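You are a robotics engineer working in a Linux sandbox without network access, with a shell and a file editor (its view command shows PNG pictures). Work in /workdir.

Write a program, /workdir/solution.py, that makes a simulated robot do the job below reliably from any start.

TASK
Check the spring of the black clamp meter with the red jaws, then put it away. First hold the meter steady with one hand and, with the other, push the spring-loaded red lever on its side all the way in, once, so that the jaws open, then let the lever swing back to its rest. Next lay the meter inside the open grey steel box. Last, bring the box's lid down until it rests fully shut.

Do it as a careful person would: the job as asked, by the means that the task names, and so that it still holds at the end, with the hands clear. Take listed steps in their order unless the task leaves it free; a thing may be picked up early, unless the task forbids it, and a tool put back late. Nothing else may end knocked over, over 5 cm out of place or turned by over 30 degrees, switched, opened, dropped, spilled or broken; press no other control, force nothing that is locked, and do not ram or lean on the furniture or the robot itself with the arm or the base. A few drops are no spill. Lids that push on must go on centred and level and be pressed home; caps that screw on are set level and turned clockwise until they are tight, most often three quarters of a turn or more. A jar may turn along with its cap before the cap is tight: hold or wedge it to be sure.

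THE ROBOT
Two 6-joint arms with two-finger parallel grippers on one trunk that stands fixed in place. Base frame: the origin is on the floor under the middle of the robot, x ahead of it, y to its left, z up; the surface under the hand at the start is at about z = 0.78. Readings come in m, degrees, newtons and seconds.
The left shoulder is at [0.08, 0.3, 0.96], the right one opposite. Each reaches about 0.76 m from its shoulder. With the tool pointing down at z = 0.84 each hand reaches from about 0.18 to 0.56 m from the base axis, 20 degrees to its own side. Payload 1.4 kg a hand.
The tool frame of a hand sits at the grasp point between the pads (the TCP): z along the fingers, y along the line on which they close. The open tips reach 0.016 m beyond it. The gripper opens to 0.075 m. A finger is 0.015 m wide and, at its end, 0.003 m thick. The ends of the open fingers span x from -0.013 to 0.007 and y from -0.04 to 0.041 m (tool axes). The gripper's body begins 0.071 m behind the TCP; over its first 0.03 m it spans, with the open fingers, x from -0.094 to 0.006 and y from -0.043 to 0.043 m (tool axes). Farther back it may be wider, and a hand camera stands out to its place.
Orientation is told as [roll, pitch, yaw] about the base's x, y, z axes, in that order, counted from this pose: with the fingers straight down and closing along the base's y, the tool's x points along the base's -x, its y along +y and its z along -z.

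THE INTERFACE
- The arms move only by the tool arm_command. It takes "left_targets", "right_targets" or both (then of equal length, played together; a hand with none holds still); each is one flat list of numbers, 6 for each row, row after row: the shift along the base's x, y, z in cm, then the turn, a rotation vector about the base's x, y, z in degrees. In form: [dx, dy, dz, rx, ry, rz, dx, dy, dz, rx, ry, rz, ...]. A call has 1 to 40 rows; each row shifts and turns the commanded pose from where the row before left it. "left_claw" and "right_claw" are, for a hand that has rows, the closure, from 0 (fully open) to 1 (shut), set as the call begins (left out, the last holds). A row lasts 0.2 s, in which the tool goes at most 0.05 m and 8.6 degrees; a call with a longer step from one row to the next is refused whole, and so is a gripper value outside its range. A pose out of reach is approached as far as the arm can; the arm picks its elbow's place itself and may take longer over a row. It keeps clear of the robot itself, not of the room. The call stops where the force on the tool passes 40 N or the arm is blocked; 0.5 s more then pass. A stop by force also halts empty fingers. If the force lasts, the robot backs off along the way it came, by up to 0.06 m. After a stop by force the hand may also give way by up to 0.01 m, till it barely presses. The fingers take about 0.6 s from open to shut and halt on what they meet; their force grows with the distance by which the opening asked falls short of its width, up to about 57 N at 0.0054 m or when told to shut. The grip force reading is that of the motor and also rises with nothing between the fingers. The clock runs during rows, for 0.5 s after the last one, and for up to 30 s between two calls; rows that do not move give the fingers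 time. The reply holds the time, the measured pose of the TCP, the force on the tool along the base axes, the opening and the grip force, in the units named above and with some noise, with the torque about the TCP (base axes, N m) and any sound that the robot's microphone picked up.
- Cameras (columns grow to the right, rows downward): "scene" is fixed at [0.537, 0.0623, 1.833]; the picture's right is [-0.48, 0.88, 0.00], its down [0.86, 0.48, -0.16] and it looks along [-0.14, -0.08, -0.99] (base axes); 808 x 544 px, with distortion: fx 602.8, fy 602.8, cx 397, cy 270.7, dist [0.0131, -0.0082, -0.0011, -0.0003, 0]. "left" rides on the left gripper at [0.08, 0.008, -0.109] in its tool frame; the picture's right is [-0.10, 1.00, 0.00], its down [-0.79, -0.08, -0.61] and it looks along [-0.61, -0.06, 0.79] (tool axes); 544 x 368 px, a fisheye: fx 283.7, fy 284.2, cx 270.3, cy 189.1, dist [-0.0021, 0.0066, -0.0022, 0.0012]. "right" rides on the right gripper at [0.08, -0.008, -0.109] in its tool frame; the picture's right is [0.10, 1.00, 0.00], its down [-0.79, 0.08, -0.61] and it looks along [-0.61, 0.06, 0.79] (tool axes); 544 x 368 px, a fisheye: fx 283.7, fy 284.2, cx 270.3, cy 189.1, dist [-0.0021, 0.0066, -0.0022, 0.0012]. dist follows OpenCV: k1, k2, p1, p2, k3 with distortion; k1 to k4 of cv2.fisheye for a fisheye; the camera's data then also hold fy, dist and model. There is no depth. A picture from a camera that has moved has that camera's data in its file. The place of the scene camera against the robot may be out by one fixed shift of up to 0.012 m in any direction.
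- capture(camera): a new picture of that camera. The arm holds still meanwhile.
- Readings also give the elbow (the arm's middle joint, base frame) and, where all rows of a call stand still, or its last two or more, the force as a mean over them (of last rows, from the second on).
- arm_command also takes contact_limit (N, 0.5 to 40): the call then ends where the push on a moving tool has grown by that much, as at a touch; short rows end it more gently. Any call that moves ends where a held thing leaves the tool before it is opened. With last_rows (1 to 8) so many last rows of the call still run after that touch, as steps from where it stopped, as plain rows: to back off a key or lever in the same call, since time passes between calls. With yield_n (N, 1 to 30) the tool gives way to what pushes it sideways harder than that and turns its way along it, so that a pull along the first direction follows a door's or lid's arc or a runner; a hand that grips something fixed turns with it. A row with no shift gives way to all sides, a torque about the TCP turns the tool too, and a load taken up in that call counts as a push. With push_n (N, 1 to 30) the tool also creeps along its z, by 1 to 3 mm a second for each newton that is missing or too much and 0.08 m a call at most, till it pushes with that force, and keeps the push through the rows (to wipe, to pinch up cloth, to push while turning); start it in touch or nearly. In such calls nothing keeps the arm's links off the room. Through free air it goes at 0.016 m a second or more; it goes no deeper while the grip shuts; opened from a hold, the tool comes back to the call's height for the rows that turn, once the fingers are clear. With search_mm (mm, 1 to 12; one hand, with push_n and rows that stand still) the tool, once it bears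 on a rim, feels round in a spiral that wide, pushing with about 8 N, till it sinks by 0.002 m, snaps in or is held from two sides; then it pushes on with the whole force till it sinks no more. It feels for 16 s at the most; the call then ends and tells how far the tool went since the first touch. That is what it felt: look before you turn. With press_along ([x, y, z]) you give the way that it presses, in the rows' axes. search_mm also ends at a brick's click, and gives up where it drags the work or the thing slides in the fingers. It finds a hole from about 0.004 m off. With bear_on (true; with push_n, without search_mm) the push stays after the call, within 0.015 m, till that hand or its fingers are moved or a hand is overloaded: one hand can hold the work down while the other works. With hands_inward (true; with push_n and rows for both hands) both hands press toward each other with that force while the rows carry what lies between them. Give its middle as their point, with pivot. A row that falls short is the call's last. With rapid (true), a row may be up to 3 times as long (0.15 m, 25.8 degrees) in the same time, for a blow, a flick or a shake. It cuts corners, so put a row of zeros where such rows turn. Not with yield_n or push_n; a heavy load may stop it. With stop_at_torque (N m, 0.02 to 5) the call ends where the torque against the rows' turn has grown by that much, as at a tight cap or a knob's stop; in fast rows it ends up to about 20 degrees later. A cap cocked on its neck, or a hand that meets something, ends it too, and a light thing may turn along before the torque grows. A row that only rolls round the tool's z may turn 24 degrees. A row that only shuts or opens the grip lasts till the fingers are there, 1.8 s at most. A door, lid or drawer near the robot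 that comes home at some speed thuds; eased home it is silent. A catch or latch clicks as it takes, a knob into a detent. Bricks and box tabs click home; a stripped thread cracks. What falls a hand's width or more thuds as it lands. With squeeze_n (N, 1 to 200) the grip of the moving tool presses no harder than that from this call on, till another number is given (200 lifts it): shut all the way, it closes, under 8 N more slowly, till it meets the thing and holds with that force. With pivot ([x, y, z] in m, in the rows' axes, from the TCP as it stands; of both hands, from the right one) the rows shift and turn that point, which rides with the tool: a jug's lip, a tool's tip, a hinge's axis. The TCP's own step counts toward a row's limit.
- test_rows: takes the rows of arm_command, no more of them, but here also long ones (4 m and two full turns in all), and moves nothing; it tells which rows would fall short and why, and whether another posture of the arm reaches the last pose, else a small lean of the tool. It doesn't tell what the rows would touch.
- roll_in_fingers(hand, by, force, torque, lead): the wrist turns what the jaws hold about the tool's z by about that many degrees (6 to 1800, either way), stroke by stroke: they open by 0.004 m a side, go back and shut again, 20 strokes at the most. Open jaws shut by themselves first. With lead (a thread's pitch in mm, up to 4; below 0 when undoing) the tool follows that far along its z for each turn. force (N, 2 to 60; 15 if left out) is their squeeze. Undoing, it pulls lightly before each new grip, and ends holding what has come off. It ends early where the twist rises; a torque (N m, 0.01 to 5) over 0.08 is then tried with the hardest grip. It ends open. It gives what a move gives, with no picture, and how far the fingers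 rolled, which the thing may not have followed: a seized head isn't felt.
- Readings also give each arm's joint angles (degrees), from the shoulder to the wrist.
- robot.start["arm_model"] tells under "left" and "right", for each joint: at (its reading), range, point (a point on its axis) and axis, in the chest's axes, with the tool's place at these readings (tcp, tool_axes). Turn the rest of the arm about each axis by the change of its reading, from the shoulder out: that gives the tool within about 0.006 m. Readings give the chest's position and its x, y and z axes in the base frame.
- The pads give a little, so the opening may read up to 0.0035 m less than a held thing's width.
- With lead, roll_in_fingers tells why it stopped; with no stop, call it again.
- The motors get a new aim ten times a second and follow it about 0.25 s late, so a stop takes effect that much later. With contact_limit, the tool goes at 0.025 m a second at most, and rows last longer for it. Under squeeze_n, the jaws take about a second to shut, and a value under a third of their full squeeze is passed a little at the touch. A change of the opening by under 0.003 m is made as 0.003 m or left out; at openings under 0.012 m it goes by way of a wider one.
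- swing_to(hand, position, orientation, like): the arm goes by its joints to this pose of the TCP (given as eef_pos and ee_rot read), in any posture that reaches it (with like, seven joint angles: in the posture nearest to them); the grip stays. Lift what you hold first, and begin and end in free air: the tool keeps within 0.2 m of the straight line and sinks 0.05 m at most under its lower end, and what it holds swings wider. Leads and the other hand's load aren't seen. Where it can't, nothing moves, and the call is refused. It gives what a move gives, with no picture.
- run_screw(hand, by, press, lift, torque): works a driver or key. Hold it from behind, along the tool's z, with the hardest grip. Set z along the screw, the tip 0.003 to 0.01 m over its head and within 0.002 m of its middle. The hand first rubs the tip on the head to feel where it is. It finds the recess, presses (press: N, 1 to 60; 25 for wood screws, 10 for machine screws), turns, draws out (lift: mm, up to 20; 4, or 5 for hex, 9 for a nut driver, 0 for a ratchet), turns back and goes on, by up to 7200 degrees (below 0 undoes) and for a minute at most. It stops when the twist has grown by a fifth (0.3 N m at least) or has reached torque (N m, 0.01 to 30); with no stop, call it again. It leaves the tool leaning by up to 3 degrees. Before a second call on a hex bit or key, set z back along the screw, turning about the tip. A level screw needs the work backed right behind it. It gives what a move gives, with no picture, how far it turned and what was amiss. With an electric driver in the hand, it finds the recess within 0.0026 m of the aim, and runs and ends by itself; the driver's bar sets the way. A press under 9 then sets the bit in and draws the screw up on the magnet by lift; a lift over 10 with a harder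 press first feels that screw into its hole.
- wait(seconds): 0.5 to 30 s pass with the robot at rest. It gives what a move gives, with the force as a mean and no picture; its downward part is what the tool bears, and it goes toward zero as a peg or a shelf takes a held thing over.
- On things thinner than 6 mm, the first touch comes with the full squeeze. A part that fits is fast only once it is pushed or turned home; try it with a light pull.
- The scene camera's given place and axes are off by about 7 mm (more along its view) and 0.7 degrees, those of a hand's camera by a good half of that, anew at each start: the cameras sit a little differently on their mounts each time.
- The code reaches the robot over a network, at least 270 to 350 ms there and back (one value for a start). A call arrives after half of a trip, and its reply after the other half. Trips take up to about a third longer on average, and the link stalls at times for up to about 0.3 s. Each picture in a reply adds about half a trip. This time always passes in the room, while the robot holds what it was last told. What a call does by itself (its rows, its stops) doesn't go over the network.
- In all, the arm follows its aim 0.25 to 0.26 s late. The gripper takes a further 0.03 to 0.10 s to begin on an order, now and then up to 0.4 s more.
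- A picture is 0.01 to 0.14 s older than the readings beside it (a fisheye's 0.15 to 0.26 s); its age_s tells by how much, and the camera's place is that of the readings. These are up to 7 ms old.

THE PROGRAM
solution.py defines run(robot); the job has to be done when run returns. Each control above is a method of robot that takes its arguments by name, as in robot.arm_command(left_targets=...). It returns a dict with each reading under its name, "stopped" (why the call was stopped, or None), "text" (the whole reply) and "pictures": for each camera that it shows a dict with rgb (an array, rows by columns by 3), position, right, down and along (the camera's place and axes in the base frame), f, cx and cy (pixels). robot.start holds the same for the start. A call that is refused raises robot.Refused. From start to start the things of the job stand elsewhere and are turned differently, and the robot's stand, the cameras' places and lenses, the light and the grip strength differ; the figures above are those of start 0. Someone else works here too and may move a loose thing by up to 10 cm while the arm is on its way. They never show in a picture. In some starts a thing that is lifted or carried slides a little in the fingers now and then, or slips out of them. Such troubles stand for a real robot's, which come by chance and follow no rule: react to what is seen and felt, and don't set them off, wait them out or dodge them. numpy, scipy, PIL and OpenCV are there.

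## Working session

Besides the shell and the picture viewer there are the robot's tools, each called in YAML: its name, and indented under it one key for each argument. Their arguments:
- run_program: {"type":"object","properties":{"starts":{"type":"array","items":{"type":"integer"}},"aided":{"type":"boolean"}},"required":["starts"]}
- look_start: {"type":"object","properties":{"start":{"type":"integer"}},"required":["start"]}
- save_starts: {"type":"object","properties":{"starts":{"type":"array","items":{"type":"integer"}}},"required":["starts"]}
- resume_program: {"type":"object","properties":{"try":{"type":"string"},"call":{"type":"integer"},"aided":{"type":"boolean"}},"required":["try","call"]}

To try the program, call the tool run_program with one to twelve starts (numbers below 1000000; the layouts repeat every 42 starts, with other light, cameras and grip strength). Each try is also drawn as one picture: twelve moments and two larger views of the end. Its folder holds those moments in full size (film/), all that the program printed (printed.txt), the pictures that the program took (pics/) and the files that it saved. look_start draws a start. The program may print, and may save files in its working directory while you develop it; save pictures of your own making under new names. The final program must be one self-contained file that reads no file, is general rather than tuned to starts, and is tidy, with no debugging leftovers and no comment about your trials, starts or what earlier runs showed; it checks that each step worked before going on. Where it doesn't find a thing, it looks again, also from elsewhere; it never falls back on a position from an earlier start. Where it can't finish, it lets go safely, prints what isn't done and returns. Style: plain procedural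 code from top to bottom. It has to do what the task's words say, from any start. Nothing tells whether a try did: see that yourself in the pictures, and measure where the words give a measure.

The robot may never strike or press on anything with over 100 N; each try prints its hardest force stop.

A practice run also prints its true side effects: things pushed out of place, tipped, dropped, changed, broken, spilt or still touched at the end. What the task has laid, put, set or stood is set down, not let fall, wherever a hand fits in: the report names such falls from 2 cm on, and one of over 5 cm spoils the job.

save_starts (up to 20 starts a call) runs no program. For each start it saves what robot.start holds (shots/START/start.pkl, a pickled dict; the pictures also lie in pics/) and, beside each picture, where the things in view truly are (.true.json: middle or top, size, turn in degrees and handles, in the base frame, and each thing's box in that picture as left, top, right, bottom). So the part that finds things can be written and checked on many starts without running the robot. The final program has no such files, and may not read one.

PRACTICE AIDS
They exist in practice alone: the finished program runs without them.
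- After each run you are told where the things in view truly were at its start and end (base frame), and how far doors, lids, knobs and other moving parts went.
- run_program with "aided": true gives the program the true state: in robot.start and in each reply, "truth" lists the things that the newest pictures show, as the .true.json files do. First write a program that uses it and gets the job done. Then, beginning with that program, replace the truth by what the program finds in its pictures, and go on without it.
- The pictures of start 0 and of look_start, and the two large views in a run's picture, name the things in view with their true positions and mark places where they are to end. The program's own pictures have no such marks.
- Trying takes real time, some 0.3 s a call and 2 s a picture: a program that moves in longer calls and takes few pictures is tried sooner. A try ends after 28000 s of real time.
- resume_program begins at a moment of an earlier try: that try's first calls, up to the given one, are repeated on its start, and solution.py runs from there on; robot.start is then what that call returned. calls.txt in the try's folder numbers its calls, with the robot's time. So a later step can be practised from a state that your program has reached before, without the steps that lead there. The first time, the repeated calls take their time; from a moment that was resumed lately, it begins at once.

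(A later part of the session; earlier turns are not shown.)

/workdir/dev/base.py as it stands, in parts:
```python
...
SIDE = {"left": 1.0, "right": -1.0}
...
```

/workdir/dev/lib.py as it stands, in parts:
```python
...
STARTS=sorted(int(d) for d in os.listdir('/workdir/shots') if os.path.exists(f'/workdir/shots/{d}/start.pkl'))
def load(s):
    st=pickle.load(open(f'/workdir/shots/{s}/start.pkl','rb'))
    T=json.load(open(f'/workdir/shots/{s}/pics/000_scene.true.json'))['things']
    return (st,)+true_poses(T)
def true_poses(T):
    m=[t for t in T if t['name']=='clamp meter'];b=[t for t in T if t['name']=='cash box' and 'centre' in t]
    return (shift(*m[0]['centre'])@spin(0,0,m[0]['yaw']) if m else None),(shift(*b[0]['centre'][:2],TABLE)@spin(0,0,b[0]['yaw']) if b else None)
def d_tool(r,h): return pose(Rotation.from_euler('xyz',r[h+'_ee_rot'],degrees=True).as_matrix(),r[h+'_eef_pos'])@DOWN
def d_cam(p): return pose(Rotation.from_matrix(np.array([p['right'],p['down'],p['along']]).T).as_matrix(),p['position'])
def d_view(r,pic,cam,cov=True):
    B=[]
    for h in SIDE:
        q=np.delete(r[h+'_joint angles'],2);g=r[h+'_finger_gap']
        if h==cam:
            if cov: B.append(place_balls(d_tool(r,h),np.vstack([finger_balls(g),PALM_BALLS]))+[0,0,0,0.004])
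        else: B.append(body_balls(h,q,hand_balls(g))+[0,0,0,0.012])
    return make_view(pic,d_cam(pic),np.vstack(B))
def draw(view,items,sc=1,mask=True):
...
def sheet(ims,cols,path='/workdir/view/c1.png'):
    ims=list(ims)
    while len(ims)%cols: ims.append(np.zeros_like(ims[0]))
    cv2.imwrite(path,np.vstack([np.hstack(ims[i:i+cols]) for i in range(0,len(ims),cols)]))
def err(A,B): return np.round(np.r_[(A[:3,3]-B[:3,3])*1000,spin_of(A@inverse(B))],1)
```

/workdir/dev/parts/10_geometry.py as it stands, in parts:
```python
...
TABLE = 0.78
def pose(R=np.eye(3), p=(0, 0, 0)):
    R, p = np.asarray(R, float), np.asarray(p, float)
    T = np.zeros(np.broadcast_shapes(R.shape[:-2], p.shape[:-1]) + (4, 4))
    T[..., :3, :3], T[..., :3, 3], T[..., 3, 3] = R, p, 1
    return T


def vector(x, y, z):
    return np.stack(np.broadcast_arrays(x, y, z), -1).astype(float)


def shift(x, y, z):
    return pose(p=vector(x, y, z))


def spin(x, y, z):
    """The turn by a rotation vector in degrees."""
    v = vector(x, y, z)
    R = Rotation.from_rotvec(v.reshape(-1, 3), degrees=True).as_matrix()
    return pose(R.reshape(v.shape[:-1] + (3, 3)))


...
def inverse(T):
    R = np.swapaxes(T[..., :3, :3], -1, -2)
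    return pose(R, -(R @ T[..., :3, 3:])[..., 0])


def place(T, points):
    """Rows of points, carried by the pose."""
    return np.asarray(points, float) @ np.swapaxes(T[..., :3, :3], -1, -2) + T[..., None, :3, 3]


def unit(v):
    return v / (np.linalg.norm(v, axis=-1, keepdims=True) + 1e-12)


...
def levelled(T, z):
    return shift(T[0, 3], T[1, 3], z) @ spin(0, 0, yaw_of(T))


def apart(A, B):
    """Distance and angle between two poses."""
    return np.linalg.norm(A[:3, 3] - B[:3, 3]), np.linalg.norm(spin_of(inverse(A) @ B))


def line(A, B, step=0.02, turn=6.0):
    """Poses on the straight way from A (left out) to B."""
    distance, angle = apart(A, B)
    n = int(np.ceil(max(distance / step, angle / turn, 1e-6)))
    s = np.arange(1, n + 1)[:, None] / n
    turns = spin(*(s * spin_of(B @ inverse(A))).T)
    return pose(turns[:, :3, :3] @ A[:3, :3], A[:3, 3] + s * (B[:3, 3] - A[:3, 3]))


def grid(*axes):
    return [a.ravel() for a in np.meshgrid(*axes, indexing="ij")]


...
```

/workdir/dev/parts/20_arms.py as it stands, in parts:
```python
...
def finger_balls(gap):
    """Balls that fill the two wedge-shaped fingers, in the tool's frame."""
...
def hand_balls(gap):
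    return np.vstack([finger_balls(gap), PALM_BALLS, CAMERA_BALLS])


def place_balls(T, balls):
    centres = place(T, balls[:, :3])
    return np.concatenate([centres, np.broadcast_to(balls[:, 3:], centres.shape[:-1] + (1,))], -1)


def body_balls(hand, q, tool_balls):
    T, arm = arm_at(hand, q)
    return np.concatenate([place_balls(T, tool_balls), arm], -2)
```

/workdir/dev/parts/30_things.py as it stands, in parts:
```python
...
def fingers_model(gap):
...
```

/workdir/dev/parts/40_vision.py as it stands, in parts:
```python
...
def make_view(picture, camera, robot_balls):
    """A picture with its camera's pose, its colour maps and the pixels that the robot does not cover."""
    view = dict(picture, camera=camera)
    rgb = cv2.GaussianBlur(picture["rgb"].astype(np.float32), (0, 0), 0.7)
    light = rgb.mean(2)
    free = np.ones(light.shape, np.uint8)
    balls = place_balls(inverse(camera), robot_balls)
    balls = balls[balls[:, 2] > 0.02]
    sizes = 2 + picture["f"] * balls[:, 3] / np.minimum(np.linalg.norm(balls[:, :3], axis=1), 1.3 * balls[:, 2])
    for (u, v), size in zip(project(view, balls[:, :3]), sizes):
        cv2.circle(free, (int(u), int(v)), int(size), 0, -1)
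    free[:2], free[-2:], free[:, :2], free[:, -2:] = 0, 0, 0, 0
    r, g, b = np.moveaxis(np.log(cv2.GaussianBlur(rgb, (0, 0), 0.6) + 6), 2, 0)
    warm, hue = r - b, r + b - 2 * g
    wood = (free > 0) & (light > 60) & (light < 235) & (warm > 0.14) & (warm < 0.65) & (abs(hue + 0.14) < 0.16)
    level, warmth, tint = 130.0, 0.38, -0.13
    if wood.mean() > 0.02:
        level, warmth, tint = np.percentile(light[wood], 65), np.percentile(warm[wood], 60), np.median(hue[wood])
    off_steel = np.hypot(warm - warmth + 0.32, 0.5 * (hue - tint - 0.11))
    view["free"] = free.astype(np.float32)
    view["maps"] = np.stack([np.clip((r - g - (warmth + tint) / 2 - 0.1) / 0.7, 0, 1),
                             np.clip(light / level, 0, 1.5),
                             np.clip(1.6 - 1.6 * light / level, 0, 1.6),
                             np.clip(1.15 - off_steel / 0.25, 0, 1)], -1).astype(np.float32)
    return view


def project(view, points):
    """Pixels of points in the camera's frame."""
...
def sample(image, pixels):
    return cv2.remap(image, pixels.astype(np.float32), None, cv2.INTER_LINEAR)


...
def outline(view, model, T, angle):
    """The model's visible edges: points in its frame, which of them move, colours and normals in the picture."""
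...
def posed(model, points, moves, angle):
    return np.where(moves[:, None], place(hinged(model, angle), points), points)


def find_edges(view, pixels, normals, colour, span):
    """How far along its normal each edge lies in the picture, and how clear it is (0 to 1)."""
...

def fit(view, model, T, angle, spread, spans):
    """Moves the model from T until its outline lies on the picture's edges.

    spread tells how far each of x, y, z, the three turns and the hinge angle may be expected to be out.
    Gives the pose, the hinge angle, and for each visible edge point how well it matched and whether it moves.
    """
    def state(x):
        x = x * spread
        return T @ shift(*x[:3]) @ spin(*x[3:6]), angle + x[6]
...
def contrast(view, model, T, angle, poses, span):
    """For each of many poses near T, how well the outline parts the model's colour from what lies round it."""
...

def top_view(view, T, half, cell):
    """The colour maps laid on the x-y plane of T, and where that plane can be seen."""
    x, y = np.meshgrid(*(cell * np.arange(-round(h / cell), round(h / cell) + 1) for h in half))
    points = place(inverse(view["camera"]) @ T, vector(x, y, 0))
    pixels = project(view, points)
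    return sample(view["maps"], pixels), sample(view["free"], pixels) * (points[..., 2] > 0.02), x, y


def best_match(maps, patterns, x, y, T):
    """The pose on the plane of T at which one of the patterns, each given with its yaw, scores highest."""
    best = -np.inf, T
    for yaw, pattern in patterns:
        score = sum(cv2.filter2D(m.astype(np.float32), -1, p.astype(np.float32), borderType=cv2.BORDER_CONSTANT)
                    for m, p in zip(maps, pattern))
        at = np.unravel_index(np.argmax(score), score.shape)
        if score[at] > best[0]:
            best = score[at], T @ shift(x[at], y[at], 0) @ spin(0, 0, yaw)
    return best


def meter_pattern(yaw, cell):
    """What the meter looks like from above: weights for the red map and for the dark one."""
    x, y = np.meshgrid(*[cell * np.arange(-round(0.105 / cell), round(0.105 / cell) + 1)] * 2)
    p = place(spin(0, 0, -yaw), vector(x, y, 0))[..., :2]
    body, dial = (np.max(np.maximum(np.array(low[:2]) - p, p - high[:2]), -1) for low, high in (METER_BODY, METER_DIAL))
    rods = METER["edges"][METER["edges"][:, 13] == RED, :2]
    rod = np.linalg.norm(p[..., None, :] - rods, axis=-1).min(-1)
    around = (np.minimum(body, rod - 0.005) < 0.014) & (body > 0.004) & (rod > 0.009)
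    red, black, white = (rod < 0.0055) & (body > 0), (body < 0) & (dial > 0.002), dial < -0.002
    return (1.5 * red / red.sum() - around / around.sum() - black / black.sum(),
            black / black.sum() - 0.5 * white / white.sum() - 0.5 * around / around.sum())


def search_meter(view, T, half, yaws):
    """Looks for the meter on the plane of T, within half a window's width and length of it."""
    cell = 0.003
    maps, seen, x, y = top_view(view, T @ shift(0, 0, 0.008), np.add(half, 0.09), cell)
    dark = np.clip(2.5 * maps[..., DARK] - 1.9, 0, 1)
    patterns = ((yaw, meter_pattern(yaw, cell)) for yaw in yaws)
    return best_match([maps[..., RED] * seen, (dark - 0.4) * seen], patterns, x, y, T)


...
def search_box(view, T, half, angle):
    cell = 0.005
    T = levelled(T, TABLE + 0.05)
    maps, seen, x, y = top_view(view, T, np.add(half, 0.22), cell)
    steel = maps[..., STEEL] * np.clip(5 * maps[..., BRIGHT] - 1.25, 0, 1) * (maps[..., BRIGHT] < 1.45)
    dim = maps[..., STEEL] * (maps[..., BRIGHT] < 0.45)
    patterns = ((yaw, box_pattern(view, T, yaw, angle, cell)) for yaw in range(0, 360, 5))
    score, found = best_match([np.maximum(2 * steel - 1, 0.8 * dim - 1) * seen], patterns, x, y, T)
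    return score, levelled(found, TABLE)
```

```bash
cd /workdir/dev; cat >> lib.py <<'E'
def d_mount(r,pic,h):
    v=make_view(pic,d_cam(pic),np.zeros((0,4)));tool=d_tool(r,h);m=fingers_model(r[h+'_finger_gap'])
    a=np.linspace(-0.009,0.009,13);C=pose(p=vector(*grid(a,a,1.6*a))@v['camera'][:3,:3].T)@tool
    g=fit(v,m,C[np.argmax(contrast(v,m,tool,0,C,6))],0,np.array([.008,.008,.008,.4,.4,.4,0.1]),(5,3,2,2))
    return inverse(g['pose'])@v['camera'],g['match'].mean()
def d_hview(r,pic,h,mount):
    B=[]
    for k in SIDE:
        q=np.delete(r[k+'_joint angles'],2);g=r[k+'_finger_gap']
        if k==h: B.append(place_balls(d_tool(r,k),np.vstack([finger_balls(g),PALM_BALLS]))+[0,0,0,0.002])
        else: B.append(body_balls(k,q,hand_balls(g))+[0,0,0,0.012])
    return make_view(pic,d_tool(r,h)@mount,np.vstack(B))
E
cat > t10.py <<'E'
from lib import *
rng=np.random.default_rng(0)
ims=[]
for run,cal,idx in (('004_start10',18,(0,18,20,22,24,26,28)),('005_start2',0,(0,5,27,32,34,36,38))):
    L=pickle.load(open(f'/workdir/runs/{run}/log.pkl','rb'))
    mount,q=d_mount(L[cal][1],L[cal][2]['pictures']['left'],'left');print(q)
    for i in idx:
        tag,s,r=L[i]
        M,B=true_poses(r['truth']);p=r['pictures']['left']
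        if B is None: continue
        lid=[t for t in r['truth'] if t['name']=='cash box lid'][0]['now']
        v=d_hview(s,p,'left',mount);t=time.time();tool=d_tool(s,'left')
        n=3000
        C=shift(*rng.normal(0,0.008,(3,n)))@tool@spin(*rng.normal(0,2.5,(3,n)))@inverse(tool)@B
        sc=contrast(v,BOX,B,lid,C,12)
        F=[fit(v,BOX,C[k],lid,np.array([.015,.015,.015,4,4,4,1]),(12,8,5,3,2,2)) for k in np.argsort(-sc)[:4]]
        f=max(F,key=lambda f:f['match'].sum())
        print(i,tool[:3,3],[round(f['match'].mean(),2) for f in F],len(f['match']),'tool true-read',err(B@inverse(f['pose'])@tool,tool),round(f['angle']-lid,1),round(time.time()-t,2))
        ims.append(draw(v,[(BOX,f['pose'],f['angle'],(0,255,0))],1,True))
sheet(ims,4)
E
python t10.py
```

```text
0.54838663
0 [0.3995 0.2977 0.886 ] [np.float32(0.92), np.float32(0.92), np.float32(0.92), np.float32(0.91)] 55 tool true-read [ 1.7 -0.5  0.9  0.2  3.1 -0.7] 0.0 0.08
18 [0.3564 0.249  1.0446] [np.float32(0.76), np.float32(0.78), np.float32(0.77), np.float32(0.79)] 141 tool true-read [-6.9  0.7 -7.   1.8  1.2  0.6] 0.0 0.13
20 [0.3346 0.251  0.9562] [np.float32(0.9), np.float32(0.77), np.float32(0.9), np.float32(0.9)] 114 tool true-read [ 1.2  4.1 -3.2  1.5  2.6 -0.3] 0.0 0.08
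22 [0.3985 0.248  0.927 ] [np.float32(0.95), np.float32(0.94), np.float32(0.94), np.float32(0.95)] 94 tool true-read [ 1.2  4.4 -0.4  0.5  2.2 -0.8] 0.0 0.08
24 [0.3917 0.2495 0.9465] [np.float32(0.62), np.float32(0.62), np.float32(0.61), np.float32(0.62)] 135 tool true-read [-9.1 -1.  -2.5  1.8 -0.9 -0.7] -0.0 0.1
26 [0.3894 0.2507 0.9501] [np.float32(0.9), np.float32(0.9), np.float32(0.9), np.float32(0.9)] 88 tool true-read [ 2.3  0.6 -0.8  1.6  3.1 -0. ] -0.0 0.08
28 [0.3889 0.2487 1.0036] [np.float32(0.88), np.float32(0.88), np.float32(0.89), np.float32(0.88)] 117 tool true-read [-0.1  2.5 -1.2  0.8  2.2 -1. ] 0.0 0.08
1.0
0 [0.3967 0.3017 0.8847] [np.float64(0.0), np.float32(0.0), np.float32(0.0), np.float64(0.0)] 1 tool true-read [-7.3 -8.9 -0.7 -2.8 -1.8 -0.7] 0.0 0.03
5 [0.4015 0.3187 0.9917] [np.float32(0.93), np.float32(0.96), np.float32(0.92), np.float32(0.92)] 101 tool true-read [  7.1 -28.8 -23.2   0.2   0.6   2.3] -0.1 0.08
27 [0.3962 0.1764 0.9991] [np.float32(0.88), np.float32(0.82), np.float32(0.89), np.float32(0.87)] 120 tool true-read [ 1.9 -8.7 -1.1  1.6  1.9  2.8] 0.2 0.08
32 [0.3682 0.0304 0.9087] [np.float32(0.56), np.float32(0.79), np.float32(0.5), np.float32(0.71)] 34 tool true-read [ 3.6 -7.7 18.2 -1.1  2.5  4. ] 0.0 0.06
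34 [0.3517 0.0852 0.9222] [np.float32(0.32), np.float32(0.43), np.float32(0.37), np.float32(0.33)] 33 tool true-read [18.7  3.8  7.7 -3.7  4.3  1.8] 0.0 0.06
36 [0.3393 0.0445 0.9109] [np.float32(0.73), np.float32(0.76), np.float32(0.57), np.float32(0.74)] 91 tool true-read [-14.2   7.9   0.4  -4.4   5.4   0.5] 0.2 0.08
38 [0.352  0.1852 0.9106] [np.float32(0.42), np.float32(0.46), np.float32(0.35), np.float32(0.59)] 109 tool true-read [ 20.3 -31.9 -16.7  -1.6   5.8   1.4] 0.1 0.09
```

View /workdir/view/c1.png

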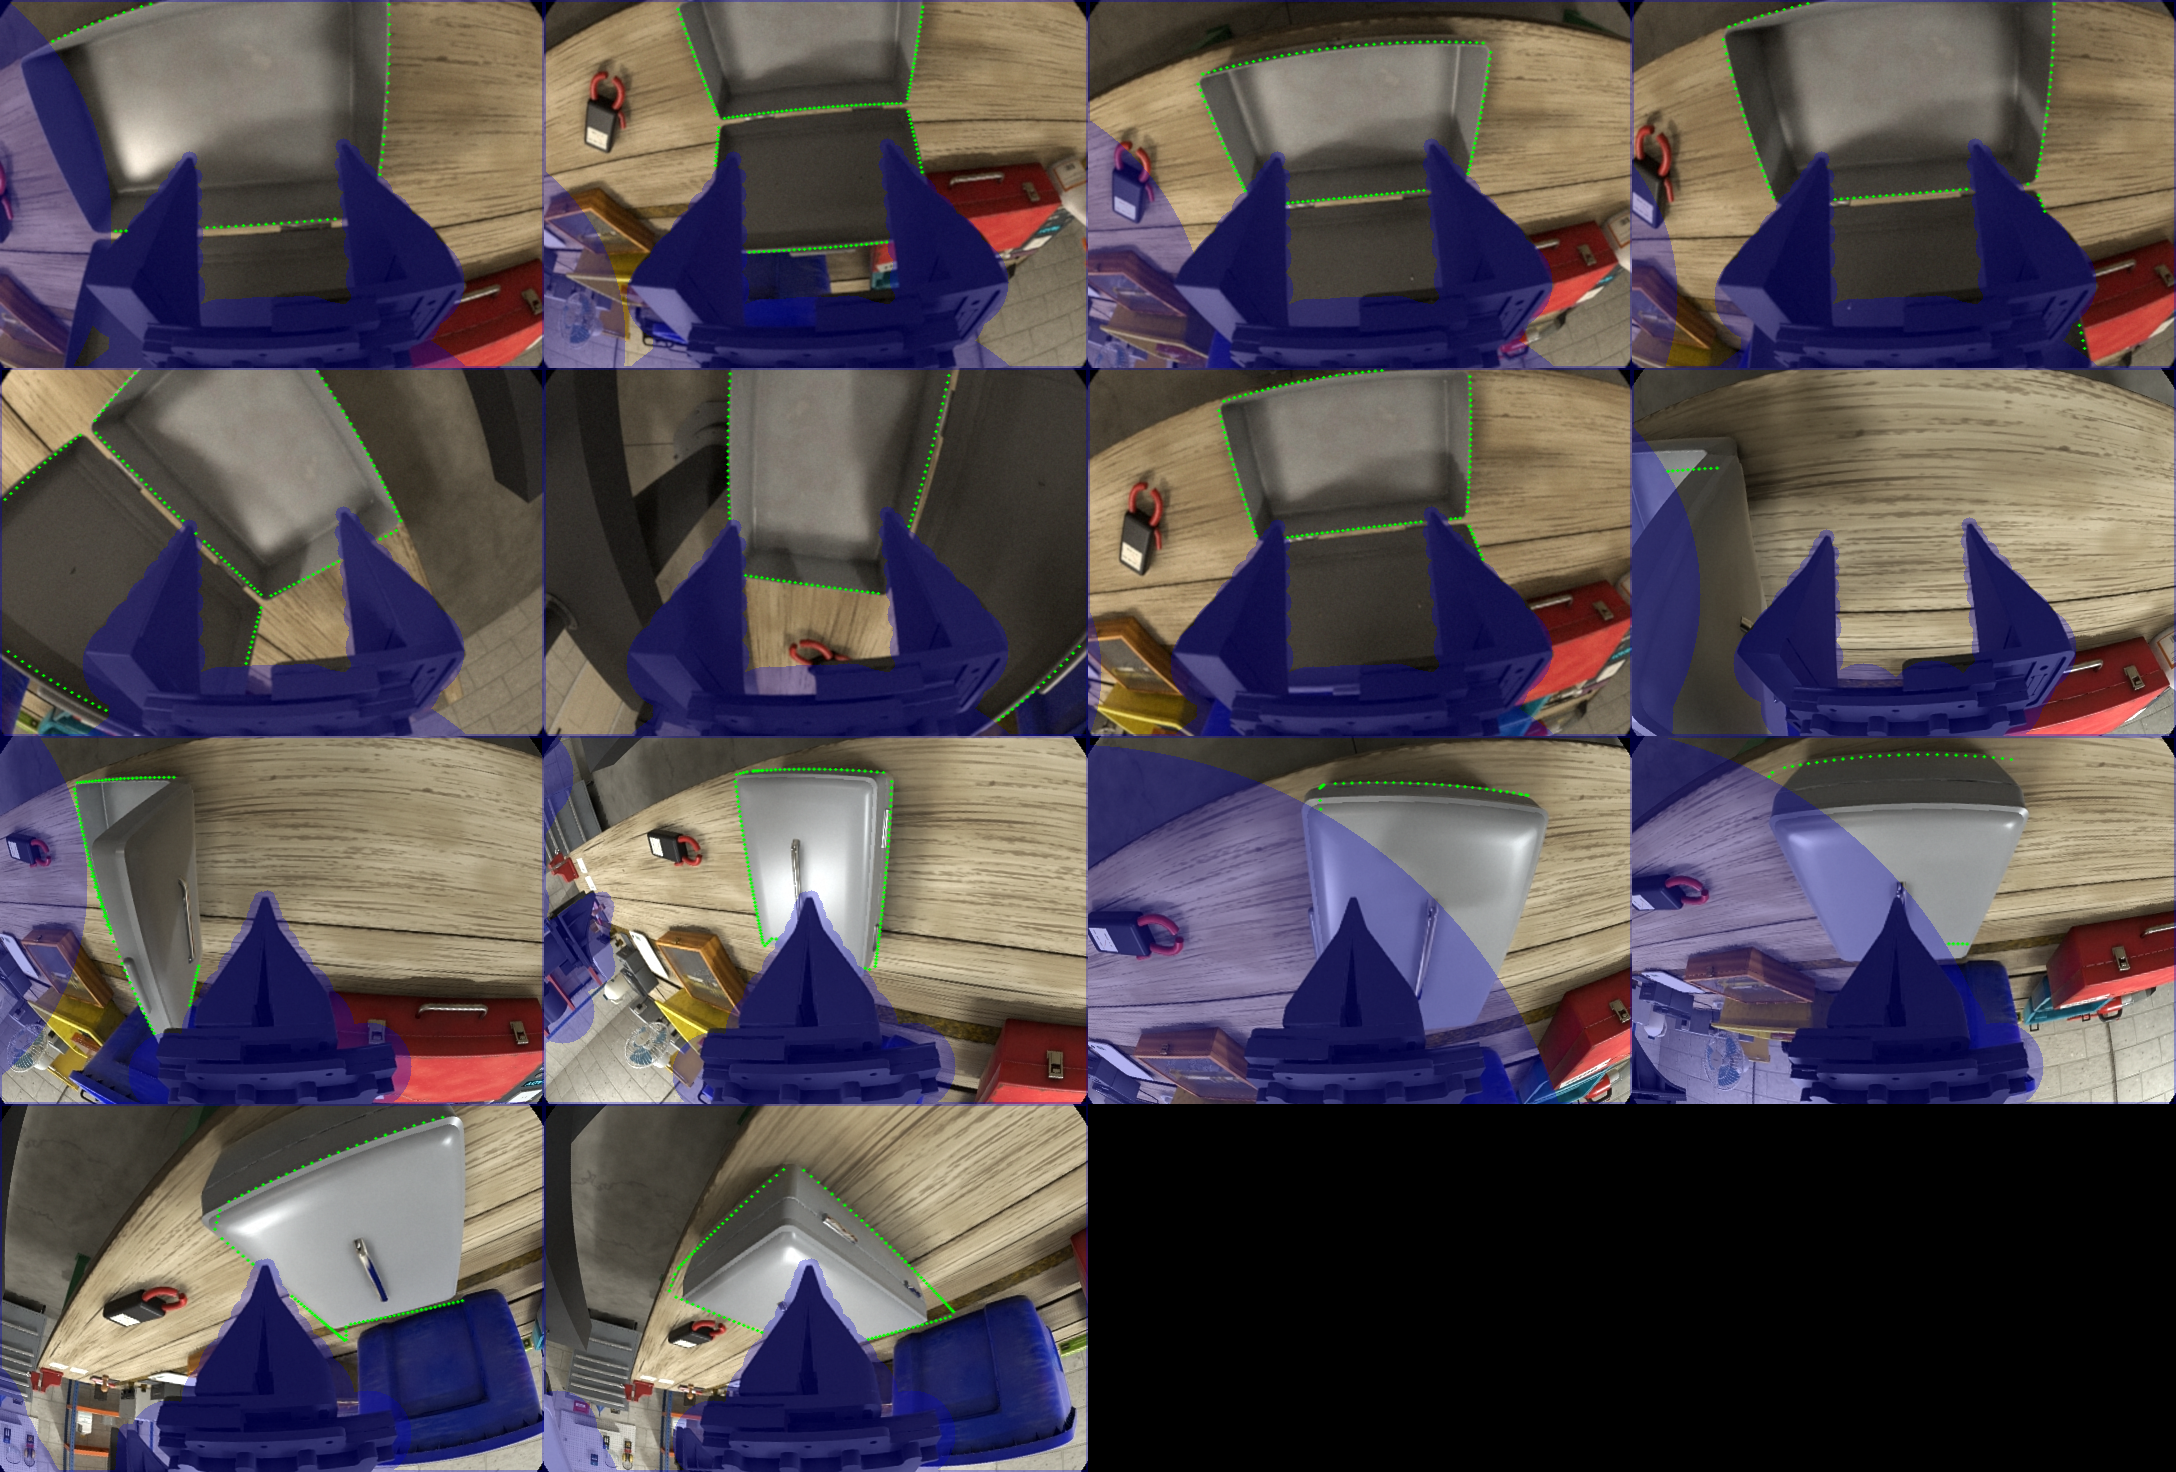

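```bash
cd /workdir/dev; python - <<'E'
s=open('parts/40_vision.py').read()
a=s.index('    balls = place_balls(inverse(camera), robot_balls)');b=s.index('    free[:2], free[-2:]')
s=s[:a]+'''    balls = place_balls(inverse(camera), robot_balls)
    balls = balls[balls[:, 2] > 0.02, None]
    across, turn = unit(np.cross(balls[..., :3], (0.6, 0.8, 0))), np.linspace(0, 2 * np.pi, 13)[:-1, None]
    rings = np.cos(turn) * across + np.sin(turn) * np.cross(unit(balls[..., :3]), across)
    for ring in project(view, balls[..., :3] + balls[..., 3:] * rings):
        cv2.fillConvexPoly(free, np.round(ring).astype(np.int32), 0)
'''+s[b:]
a=s.index('def fit(');b=s.index('def top_view(')
s=s[:a]+'''def moved(guess, x):
    """The guess's pose and hinge angle, changed by seven numbers that count in its spreads."""
    x = np.moveaxis(x * guess["spread"], -1, 0)
    change = guess["pivot"] @ shift(*x[:3]) @ spin(*x[3:6]) @ inverse(guess["pivot"])
    return change @ guess["pose"], guess["angle"] + x[6]


def fit(view, model, guess, x, spans):
    """Moves the model until its outline lies on the picture's edges, searching ever nearer to it."""
    def pixels_at(x):
        T, angle = moved(guess, x)
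        return project(view, place(inverse(view["camera"]) @ T, posed(model, points, moves, angle)))

    match, moves = np.zeros(0), np.zeros(0, bool)
    for span in spans:
        points, moves, colour, normals = outline(view, model, *moved(guess, x))
        if len(points) < 12:
            match = np.zeros(len(points))
            break
        pixels = pixels_at(x)
        offset, clear = find_edges(view, pixels, normals, colour, span)
        J = np.stack([np.sum((pixels_at(x + 0.01 * e) - pixels) * normals, 1) / 0.01 for e in np.eye(7)], 1)
        step, noise = np.zeros(7), 1.5 + span / 2
        for scale in (1, 0.6, 0.4, 0.3, 0.3):
            weight = clear / (1 + ((offset - J @ step) / (scale * span)) ** 2) ** 2 / noise ** 2
            step = np.linalg.solve(J.T @ (weight[:, None] * J) + np.eye(7), J.T @ (weight * offset) - x)
        x, match = x + step, clear * (abs(offset - J @ step) < 1.5)
    T, angle = moved(guess, x)
    return {"pose": T, "angle": angle, "points": len(match), "match": match.sum() / max(len(match), 1),
            "moving": match[moves].sum(), "score": match.sum() - 0.3 * len(match) - x @ x}


def locate(view, model, T, angle, spread, pivot=None, span=10):
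    """The best fit of the model near the pose T and the hinge angle.

    spread tells how far they may be out: x, y, z and three turns in the pivot's frame, and the hinge angle.
    """
    guess = {"pose": T, "angle": angle, "spread": np.array(spread), "pivot": T if pivot is None else pivot}
    trials = np.random.default_rng(0).normal(0, 1.2, (3000, 7)) * [1, 1, 1, 1, 1, 1, 0]
    trials[0] = 0
    points, moves, colour, normals = outline(view, model, T, angle)
    best = []
    if len(points) >= 12:
        pixels = project(view, place(inverse(view["camera"]) @ moved(guess, trials)[0], posed(model, points, moves, angle)))
        maps, each = cv2.GaussianBlur(view["maps"], (0, 0), span / 3), np.arange(len(points))
        inside, outside = (sample(maps, pixels + k * span * normals)[:, each, colour] for k in (-0.5, 0.5))
        best = np.argsort(-np.sum(np.clip(inside - outside, -0.1, 0.4) * sample(view["free"], pixels), 1))[:3]
    spans = [s for s in (12, 8, 5, 3, 2, 2) if s <= span]
    return max((fit(view, model, guess, trials[k], spans) for k in [0, *best]), key=lambda found: found["score"])


'''+s[b:]
a=s.index('def best_match(');b=s.index('def meter_pattern(')
s=s[:a]+'''def best_matches(maps, patterns, x, y, T):
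    """The poses on the plane of T at which the patterns, each given with its yaw, score highest; no two alike."""
    hits, poses = [], []
    for yaw, pattern in patterns:
        score = sum(cv2.filter2D(m.astype(np.float32), -1, p.astype(np.float32), borderType=cv2.BORDER_CONSTANT)
                    for m, p in zip(maps, pattern))
        for _ in range(2):
            at = np.unravel_index(np.argmax(score), score.shape)
            hits.append((score[at], x[at], y[at], yaw))
            score[np.hypot(x - x[at], y - y[at]) < 0.06] = -np.inf
    for _, u, v, yaw in sorted(hits, reverse=True):
        found = T @ shift(u, v, 0) @ spin(0, 0, yaw)
        if len(poses) < 6 and not any(near(found, other, 0.04, 25) for other in poses):
            poses.append(found)
    return poses


'''+s[b:]
s=s.replace('return best_match([maps[..., RED]','return best_matches([maps[..., RED]')
s=s.replace('''    score, found = best_match([np.maximum(2 * steel - 1, 0.8 * dim - 1) * seen], patterns, x, y, T)
    return score, levelled(found, TABLE)
''','''    found = best_matches([np.maximum(2 * steel - 1, 0.8 * dim - 1) * seen], patterns, x, y, T)
    return [levelled(T, TABLE) for T in found]
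''')
open('parts/40_vision.py','w').write(s)
s=open('parts/10_geometry.py').read()
s=s.replace('''def line(A''','''def near(A, B, distance, angle):
    return bool(np.all(np.less(apart(A, B), (distance, angle))))


def line(A''')
open('parts/10_geometry.py','w').write(s)
s=open('lib.py').read()
a=s.index('def d_mount');b=s.index('def d_hview')
s=s[:a]+'''def d_mount(r,pic,h):
    v=make_view(pic,d_cam(pic),np.zeros((0,4)));tool=d_tool(r,h);m=fingers_model(r[h+'_finger_gap'])
    g=locate(v,m,tool,0,(.003,.003,.006,.2,.2,.2,.1),v['camera'],8)
    return inverse(g['pose'])@v['camera'],g['match']
'''+s[b:]
open('lib.py','w').write(s)
E
cat > t5.py <<'E'
from lib import *
ims=[]
for s in STARTS:
    st,M,B=load(s)
    t=time.time()
    v=d_view(st,st['pictures']['scene'],'scene')
    F=[locate(v,METER,T,0,(.005,.005,.008,1,1,5,0.1),span=5) for T in search_meter(v,shift(0.46,0,METER_Z),(0.22,0.42),range(0,360,8))]
    G=[locate(v,BOX,T,105,(.012,.012,.008,1,1,5,0.1),span=8) for T in search_box(v,shift(0.48,0.13,TABLE),(0.18,0.3),105)]
    f,g=(max(X,key=lambda f:f['score']) for X in (F,G))
    print(s,'meter',[int(x['score']) for x in F],'%.2f %3d'%(f['match'],f['points']),err(f['pose'],M)[[0,1,2,5]],'box',[int(x['score']) for x in G],'%.2f %3d'%(g['match'],g['points']),err(g['pose'],B)[[0,1,2,5]],'%.1fs'%(time.time()-t))
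    ims.append(draw(v,[(METER,f['pose'],0,(0,255,0)),(BOX,g['pose'],105,(0,255,255))]))
    cv2.putText(ims[-1],str(s),(5,25),0,0.9,(0,255,255),2)
pickle.dump(ims,open('/tmp/ims.pkl','wb'))
E
python t5.py; python - <<'E'
import json,os
for s in (0,2,3,5,10,14,22,28,35):
    T=json.load(open(f'/workdir/shots/{s}/pics/000_scene.true.json'))['things']
    print(s,[(t['name'],t.get('centre'),t.get('size'),t.get('yaw')) for t in T if t['name'] in('wooden bit case','red case lid')])
E
```

```text
0 meter [121, -8, 4, -10, -41, -13] 0.96 186 [-2.2  2.7  1.8 -0.5] box [120, 51, 17, 3, -49, -46] 0.87 218 [-1.   1.1 -1.3 -0.5] 2.9s
2 meter [80, -3, 17, 1, -32, -11] 0.95 124 [ 1.5 -0.8  1.9 -1.1] box [126, 26, 19, 4, 101, -29] 0.89 214 [ 0.8 -2.6  0.3 -0.1] 2.7s
3 meter [113, -19, -25, 19, -33, -53] 0.88 196 [-0.3 -2.2  3.  -0.4] box [105, -13, -9, 72, -32, 23] 0.76 232 [ 1.8 -4.5  5.4  0.2] 2.9s
4 meter [154, -38, -44, -42, -11, -51] 0.93 247 [-7.1 -6.1  2.  -0.8] box [120, 42, -14, -11, -46, -48] 0.82 232 [-6.6 -7.   6.2 -0.9] 2.8s
5 meter [162, -32, -55, -55, -35, -5] 0.97 246 [ 2.6 12.9  4.5  0.8] box [-25, -12, -21, -47, -28, 91] 0.75 205 [ 0.5 16.   1.6  0.9] 2.5s
6 meter [167, -49, -41, -60, -53, -9] 0.98 247 [ 14.5 -27.6  -1.5   0.7] box [101, 34, 37, 37, -38, 23] 0.92 165 [  9.1 -30.6  -3.7   0.8] 2.5s
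7 meter [157, -51, -18, -37, -30, -50] 0.94 247 [ 0.  10.   0.8  0.1] box [117, -48, 2, 3, -52, 88] 0.81 232 [-4.3  7.4  5.9 -1.1] 2.5s
8 meter [154, -11, 8, -13, -19, -9] 0.95 240 [-13.2   9.1   1.8  -0.6] box [122, 23, -2, -24, -36, 81] 0.92 201 [-11.4   5.7  -4.1  -0. ] 2.5s
9 meter [162, -8, -10, -7, -9, -48] 0.96 247 [-1.2  7.5  2.8 -0. ] box [82, -8, -5, 18, -26, -2] 0.88 142 [ 0.1  7.8  4.6 -0.7] 2.7s
10 meter [172, -11, -50, -31, -44, -7] 1.00 247 [-14.    7.3   2.1  -0.1] box [20, 12, 71, -26, -11, 38] 0.86 131 [-15.5   4.1   0.9   0.3] 2.6s
11 meter [167, 0, -54, -46, 6, -44] 0.99 243 [19.  -1.9  3.4  0.3] box [126, 59, 41, -10, 41, -26] 0.85 232 [12.2  0.8  8.1 -0.6] 2.7s
12 meter [-22, 98, -44, -54, -56, -42] 0.98 145 [ -0.9 -12.    0.3   0.4] box [98, 17, -9, -38, 10, 79] 0.89 174 [ -1.6 -14.4  -3.    0.2] 2.6s
13 meter [100, -26, -45, -51, -15, -43] 0.92 164 [11.6  6.9  4.   0.4] box [122, -19, -8, -46, -11, -12] 0.83 232 [ 3.3 10.   6.1  0.6] 2.5s
14 meter [168, 4, -4, -34, -42, 0] 0.98 247 [-4.   5.6  2.6  0.4] box [106, -15, -1, 60, -31, -7] 0.77 227 [-1.9  8.4  0.2 -0.2] 2.5s
15 meter [159, -6, -4, -43, -47, -49] 0.95 247 [14.9  8.6 -2.1 -0.4] box [31, 81, 37, 9, -34, -42] 0.75 186 [15.4  9.1  0.1 -0.2] 2.1s
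16 meter [165, -5, -12, -46, -45, -4] 0.97 247 [-0.1 17.3  5.1  0.5] box [83, 7, -8, -32, -21, -29] 0.78 179 [-0.5 15.7  7.2 -0.3] 2.1s
17 meter [93, -22, -11, -23, -16, -43] 0.93 150 [-3.1 12.4  0.4 -0. ] box [83, 31, -40, -19, -34, -50] 0.68 220 [-4.4  7.5  5.4  0.4] 2.1s
18 meter [159, -33, -3, -49, -19, -10] 0.95 247 [ 17.4 -13.1  -1.2   0.5] box [26, 98, 34, 31, 4, -36] 0.80 199 [ 13.5 -14.9  -2.1  -0.1] 2.4s
19 meter [166, 0, -12, -42, -41, -45] 0.98 245 [13.1  5.4  0.1 -0.8] box [102, 60, -14, -3, -53, -43] 0.77 217 [11.4 -0.5  2.2 -0.8] 2.6s
20 meter [162, -3, -41, -14, -11, -40] 0.96 246 [ 6.  -3.3 -3.4 -0.7] box [132, 7, -13, -8, 90, -45] 0.87 232 [ 7.9 -5.2 -1.6 -0.2] 2.5s
21 meter [109, 9, -41, -49, -31, -20] 0.97 164 [-0.4 16.7  0.7 -0.4] box [105, 9, 82, 5, -9, -17] 0.83 199 [-4.1 15.3  5.3 -0.1] 2.6s
22 meter [71, 0, 13, -16, -28, -7] 0.94 112 [-18.6  -1.6   1.9  -1.8] box [110, 23, -6, -17, 4, -42] 0.85 205 [-15.4  -4.8   5.6  -0.4] 2.7s
23 meter [156, -53, -6, -45, -52, -3] 0.95 241 [-5.4 -0.5  0.9  0.1] box [58, -2, -25, -34, -38, 19] 0.73 137 [-6.9 -1.   3.4  0. ] 2.5s
24 meter [151, -3, -13, -24, -37, -3] 0.92 244 [4.2 7.6 2.2 0.1] box [113, -20, 5, 4, 93, -39] 0.92 189 [ 6.5  8.   3.3 -0.3] 2.6s
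25 meter [158, -4, -15, -31, -47, -4] 0.95 245 [-5.4 11.2 -3.1  0.1] box [116, -2, 12, -8, -39, -47] 0.87 206 [-8.2  9.2 -3.8 -0. ] 2.4s
26 meter [165, -49, -9, 4, -47, -43] 0.99 242 [ 0.3 -7.1  1.4  0.3] box [70, 11, -5, -26, 44, -8] 0.77 161 [-7.3 -9.6  5.6 -0. ] 2.2s
27 meter [115, -48, -41, -27, -38, -45] 0.91 190 [-16.1   0.1   0.2  -1.1] box [111, -8, -41, -27, -31, -51] 0.89 189 [-13.   -1.4  -0.3  -0.9] 2.5s
28 meter [168, -8, -14, -40, -5, -48] 0.98 247 [ 0.2 -6.5  0.2 -0. ] box [122, 15, -5, -44, -23, -18] 0.86 224 [ 2.2 -5.3  5.5  0.5] 2.5s
29 meter [164, -40, -54, -47, -2, -45] 0.97 247 [-18.2   4.6   1.9  -0.2] box [88, 7, 22, 10, 65, 55] 0.91 148 [-17.4  -1.4   6.6  -0. ] 2.1s
30 meter [164, -48, -14, -8, -38, -4] 0.98 244 [ 6.2 -0.4  0.3  0.5] box [107, -15, 66, 83, -2, 6] 0.94 168 [ 0.9 -0.1  2.3  0.5] 2.0s
31 meter [159, 0, -6, -34, -4, -22] 0.95 246 [  6.4 -12.7   1.9   0. ] box [122, 0, 34, 0, -2, 86] 0.85 225 [ 5.7 -7.9  1.4  0.1] 2.3s
32 meter [124, -49, -60, -53, -68, -59] 0.93 200 [10.4 -6.5 -0.8  0.3] box [101, -1, 17, -11, -33, -46] 0.86 183 [12.7 -8.9  2.2 -0.1] 2.3s
33 meter [144, -48, 15, -37, 15, -12] 0.96 221 [ 6.1 13.5  2.8 -0.4] box [114, -8, -5, -14, -47, 77] 0.83 216 [ 9.  10.3 -3.6 -0.4] 2.1s
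34 meter [156, -53, -19, -47, -9, -63] 0.96 240 [  3.6 -10.2   0.7  -0.6] box [127, 103, -56, -13, -27, -6] 0.86 232 [  3.  -12.6  -2.3   0. ] 2.1s
35 meter [132, -37, -41, 13, -15, -40] 0.90 222 [-13.   11.5   0.4  -0.3] box [98, -13, 4, -4, 64, 28] 0.80 196 [-11.1   6.5   1.7  -0.6] 2.3s
36 meter [121, -37, -42, -64, -19, -31] 0.98 179 [-14.8  -5.5  -0.   -0.9] box [103, 4, -10, 88, -46, -46] 0.77 223 [-11.7 -12.5   4.2  -0.5] 2.5s
37 meter [158, -44, 0, -49, -51, -60] 0.96 242 [12.8  4.4  3.1  0.4] box [134, 101, -23, -11, -7, -47] 0.90 226 [ 7.8  6.1  5.1 -0.1] 2.3s
38 meter [-48, -31, -29, -49, -47, -46] 0.17 219 [247.8 662.9   2.3 121.8] box [134, -29, -48, -5, -6, -58] 0.88 232 [-5.2 13.7 -2.6  0.5] 2.3s
39 meter [-47, -49, -50, -46, -48, -65] 0.11 246 [ 251.1  722.3    3.8 -163.8] box [106, 17, -35, 22, 2, 18] 0.78 225 [  9.8 -13.1   9.8   0.1] 2.5s
0 [('wooden bit case', [0.81, -0.398, 0.804], [0.27, 0.242, 0.048], -83.0)]
2 [('wooden bit case', [0.76, -0.398, 0.804], [0.27, 0.242, 0.048], -83.0)]
3 []
5 [('wooden bit case', [0.76, -0.348, 0.804], [0.27, 0.242, 0.048], -83.0)]
10 [('wooden bit case', [0.76, -0.398, 0.804], [0.27, 0.242, 0.048], -83.0)]
14 [('wooden bit case', [0.81, -0.398, 0.804], [0.27, 0.242, 0.048], -83.0)]
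22 []
28 []
35 [('wooden bit case', [0.81, -0.398, 0.804], [0.27, 0.242, 0.048], -83.0)]
```

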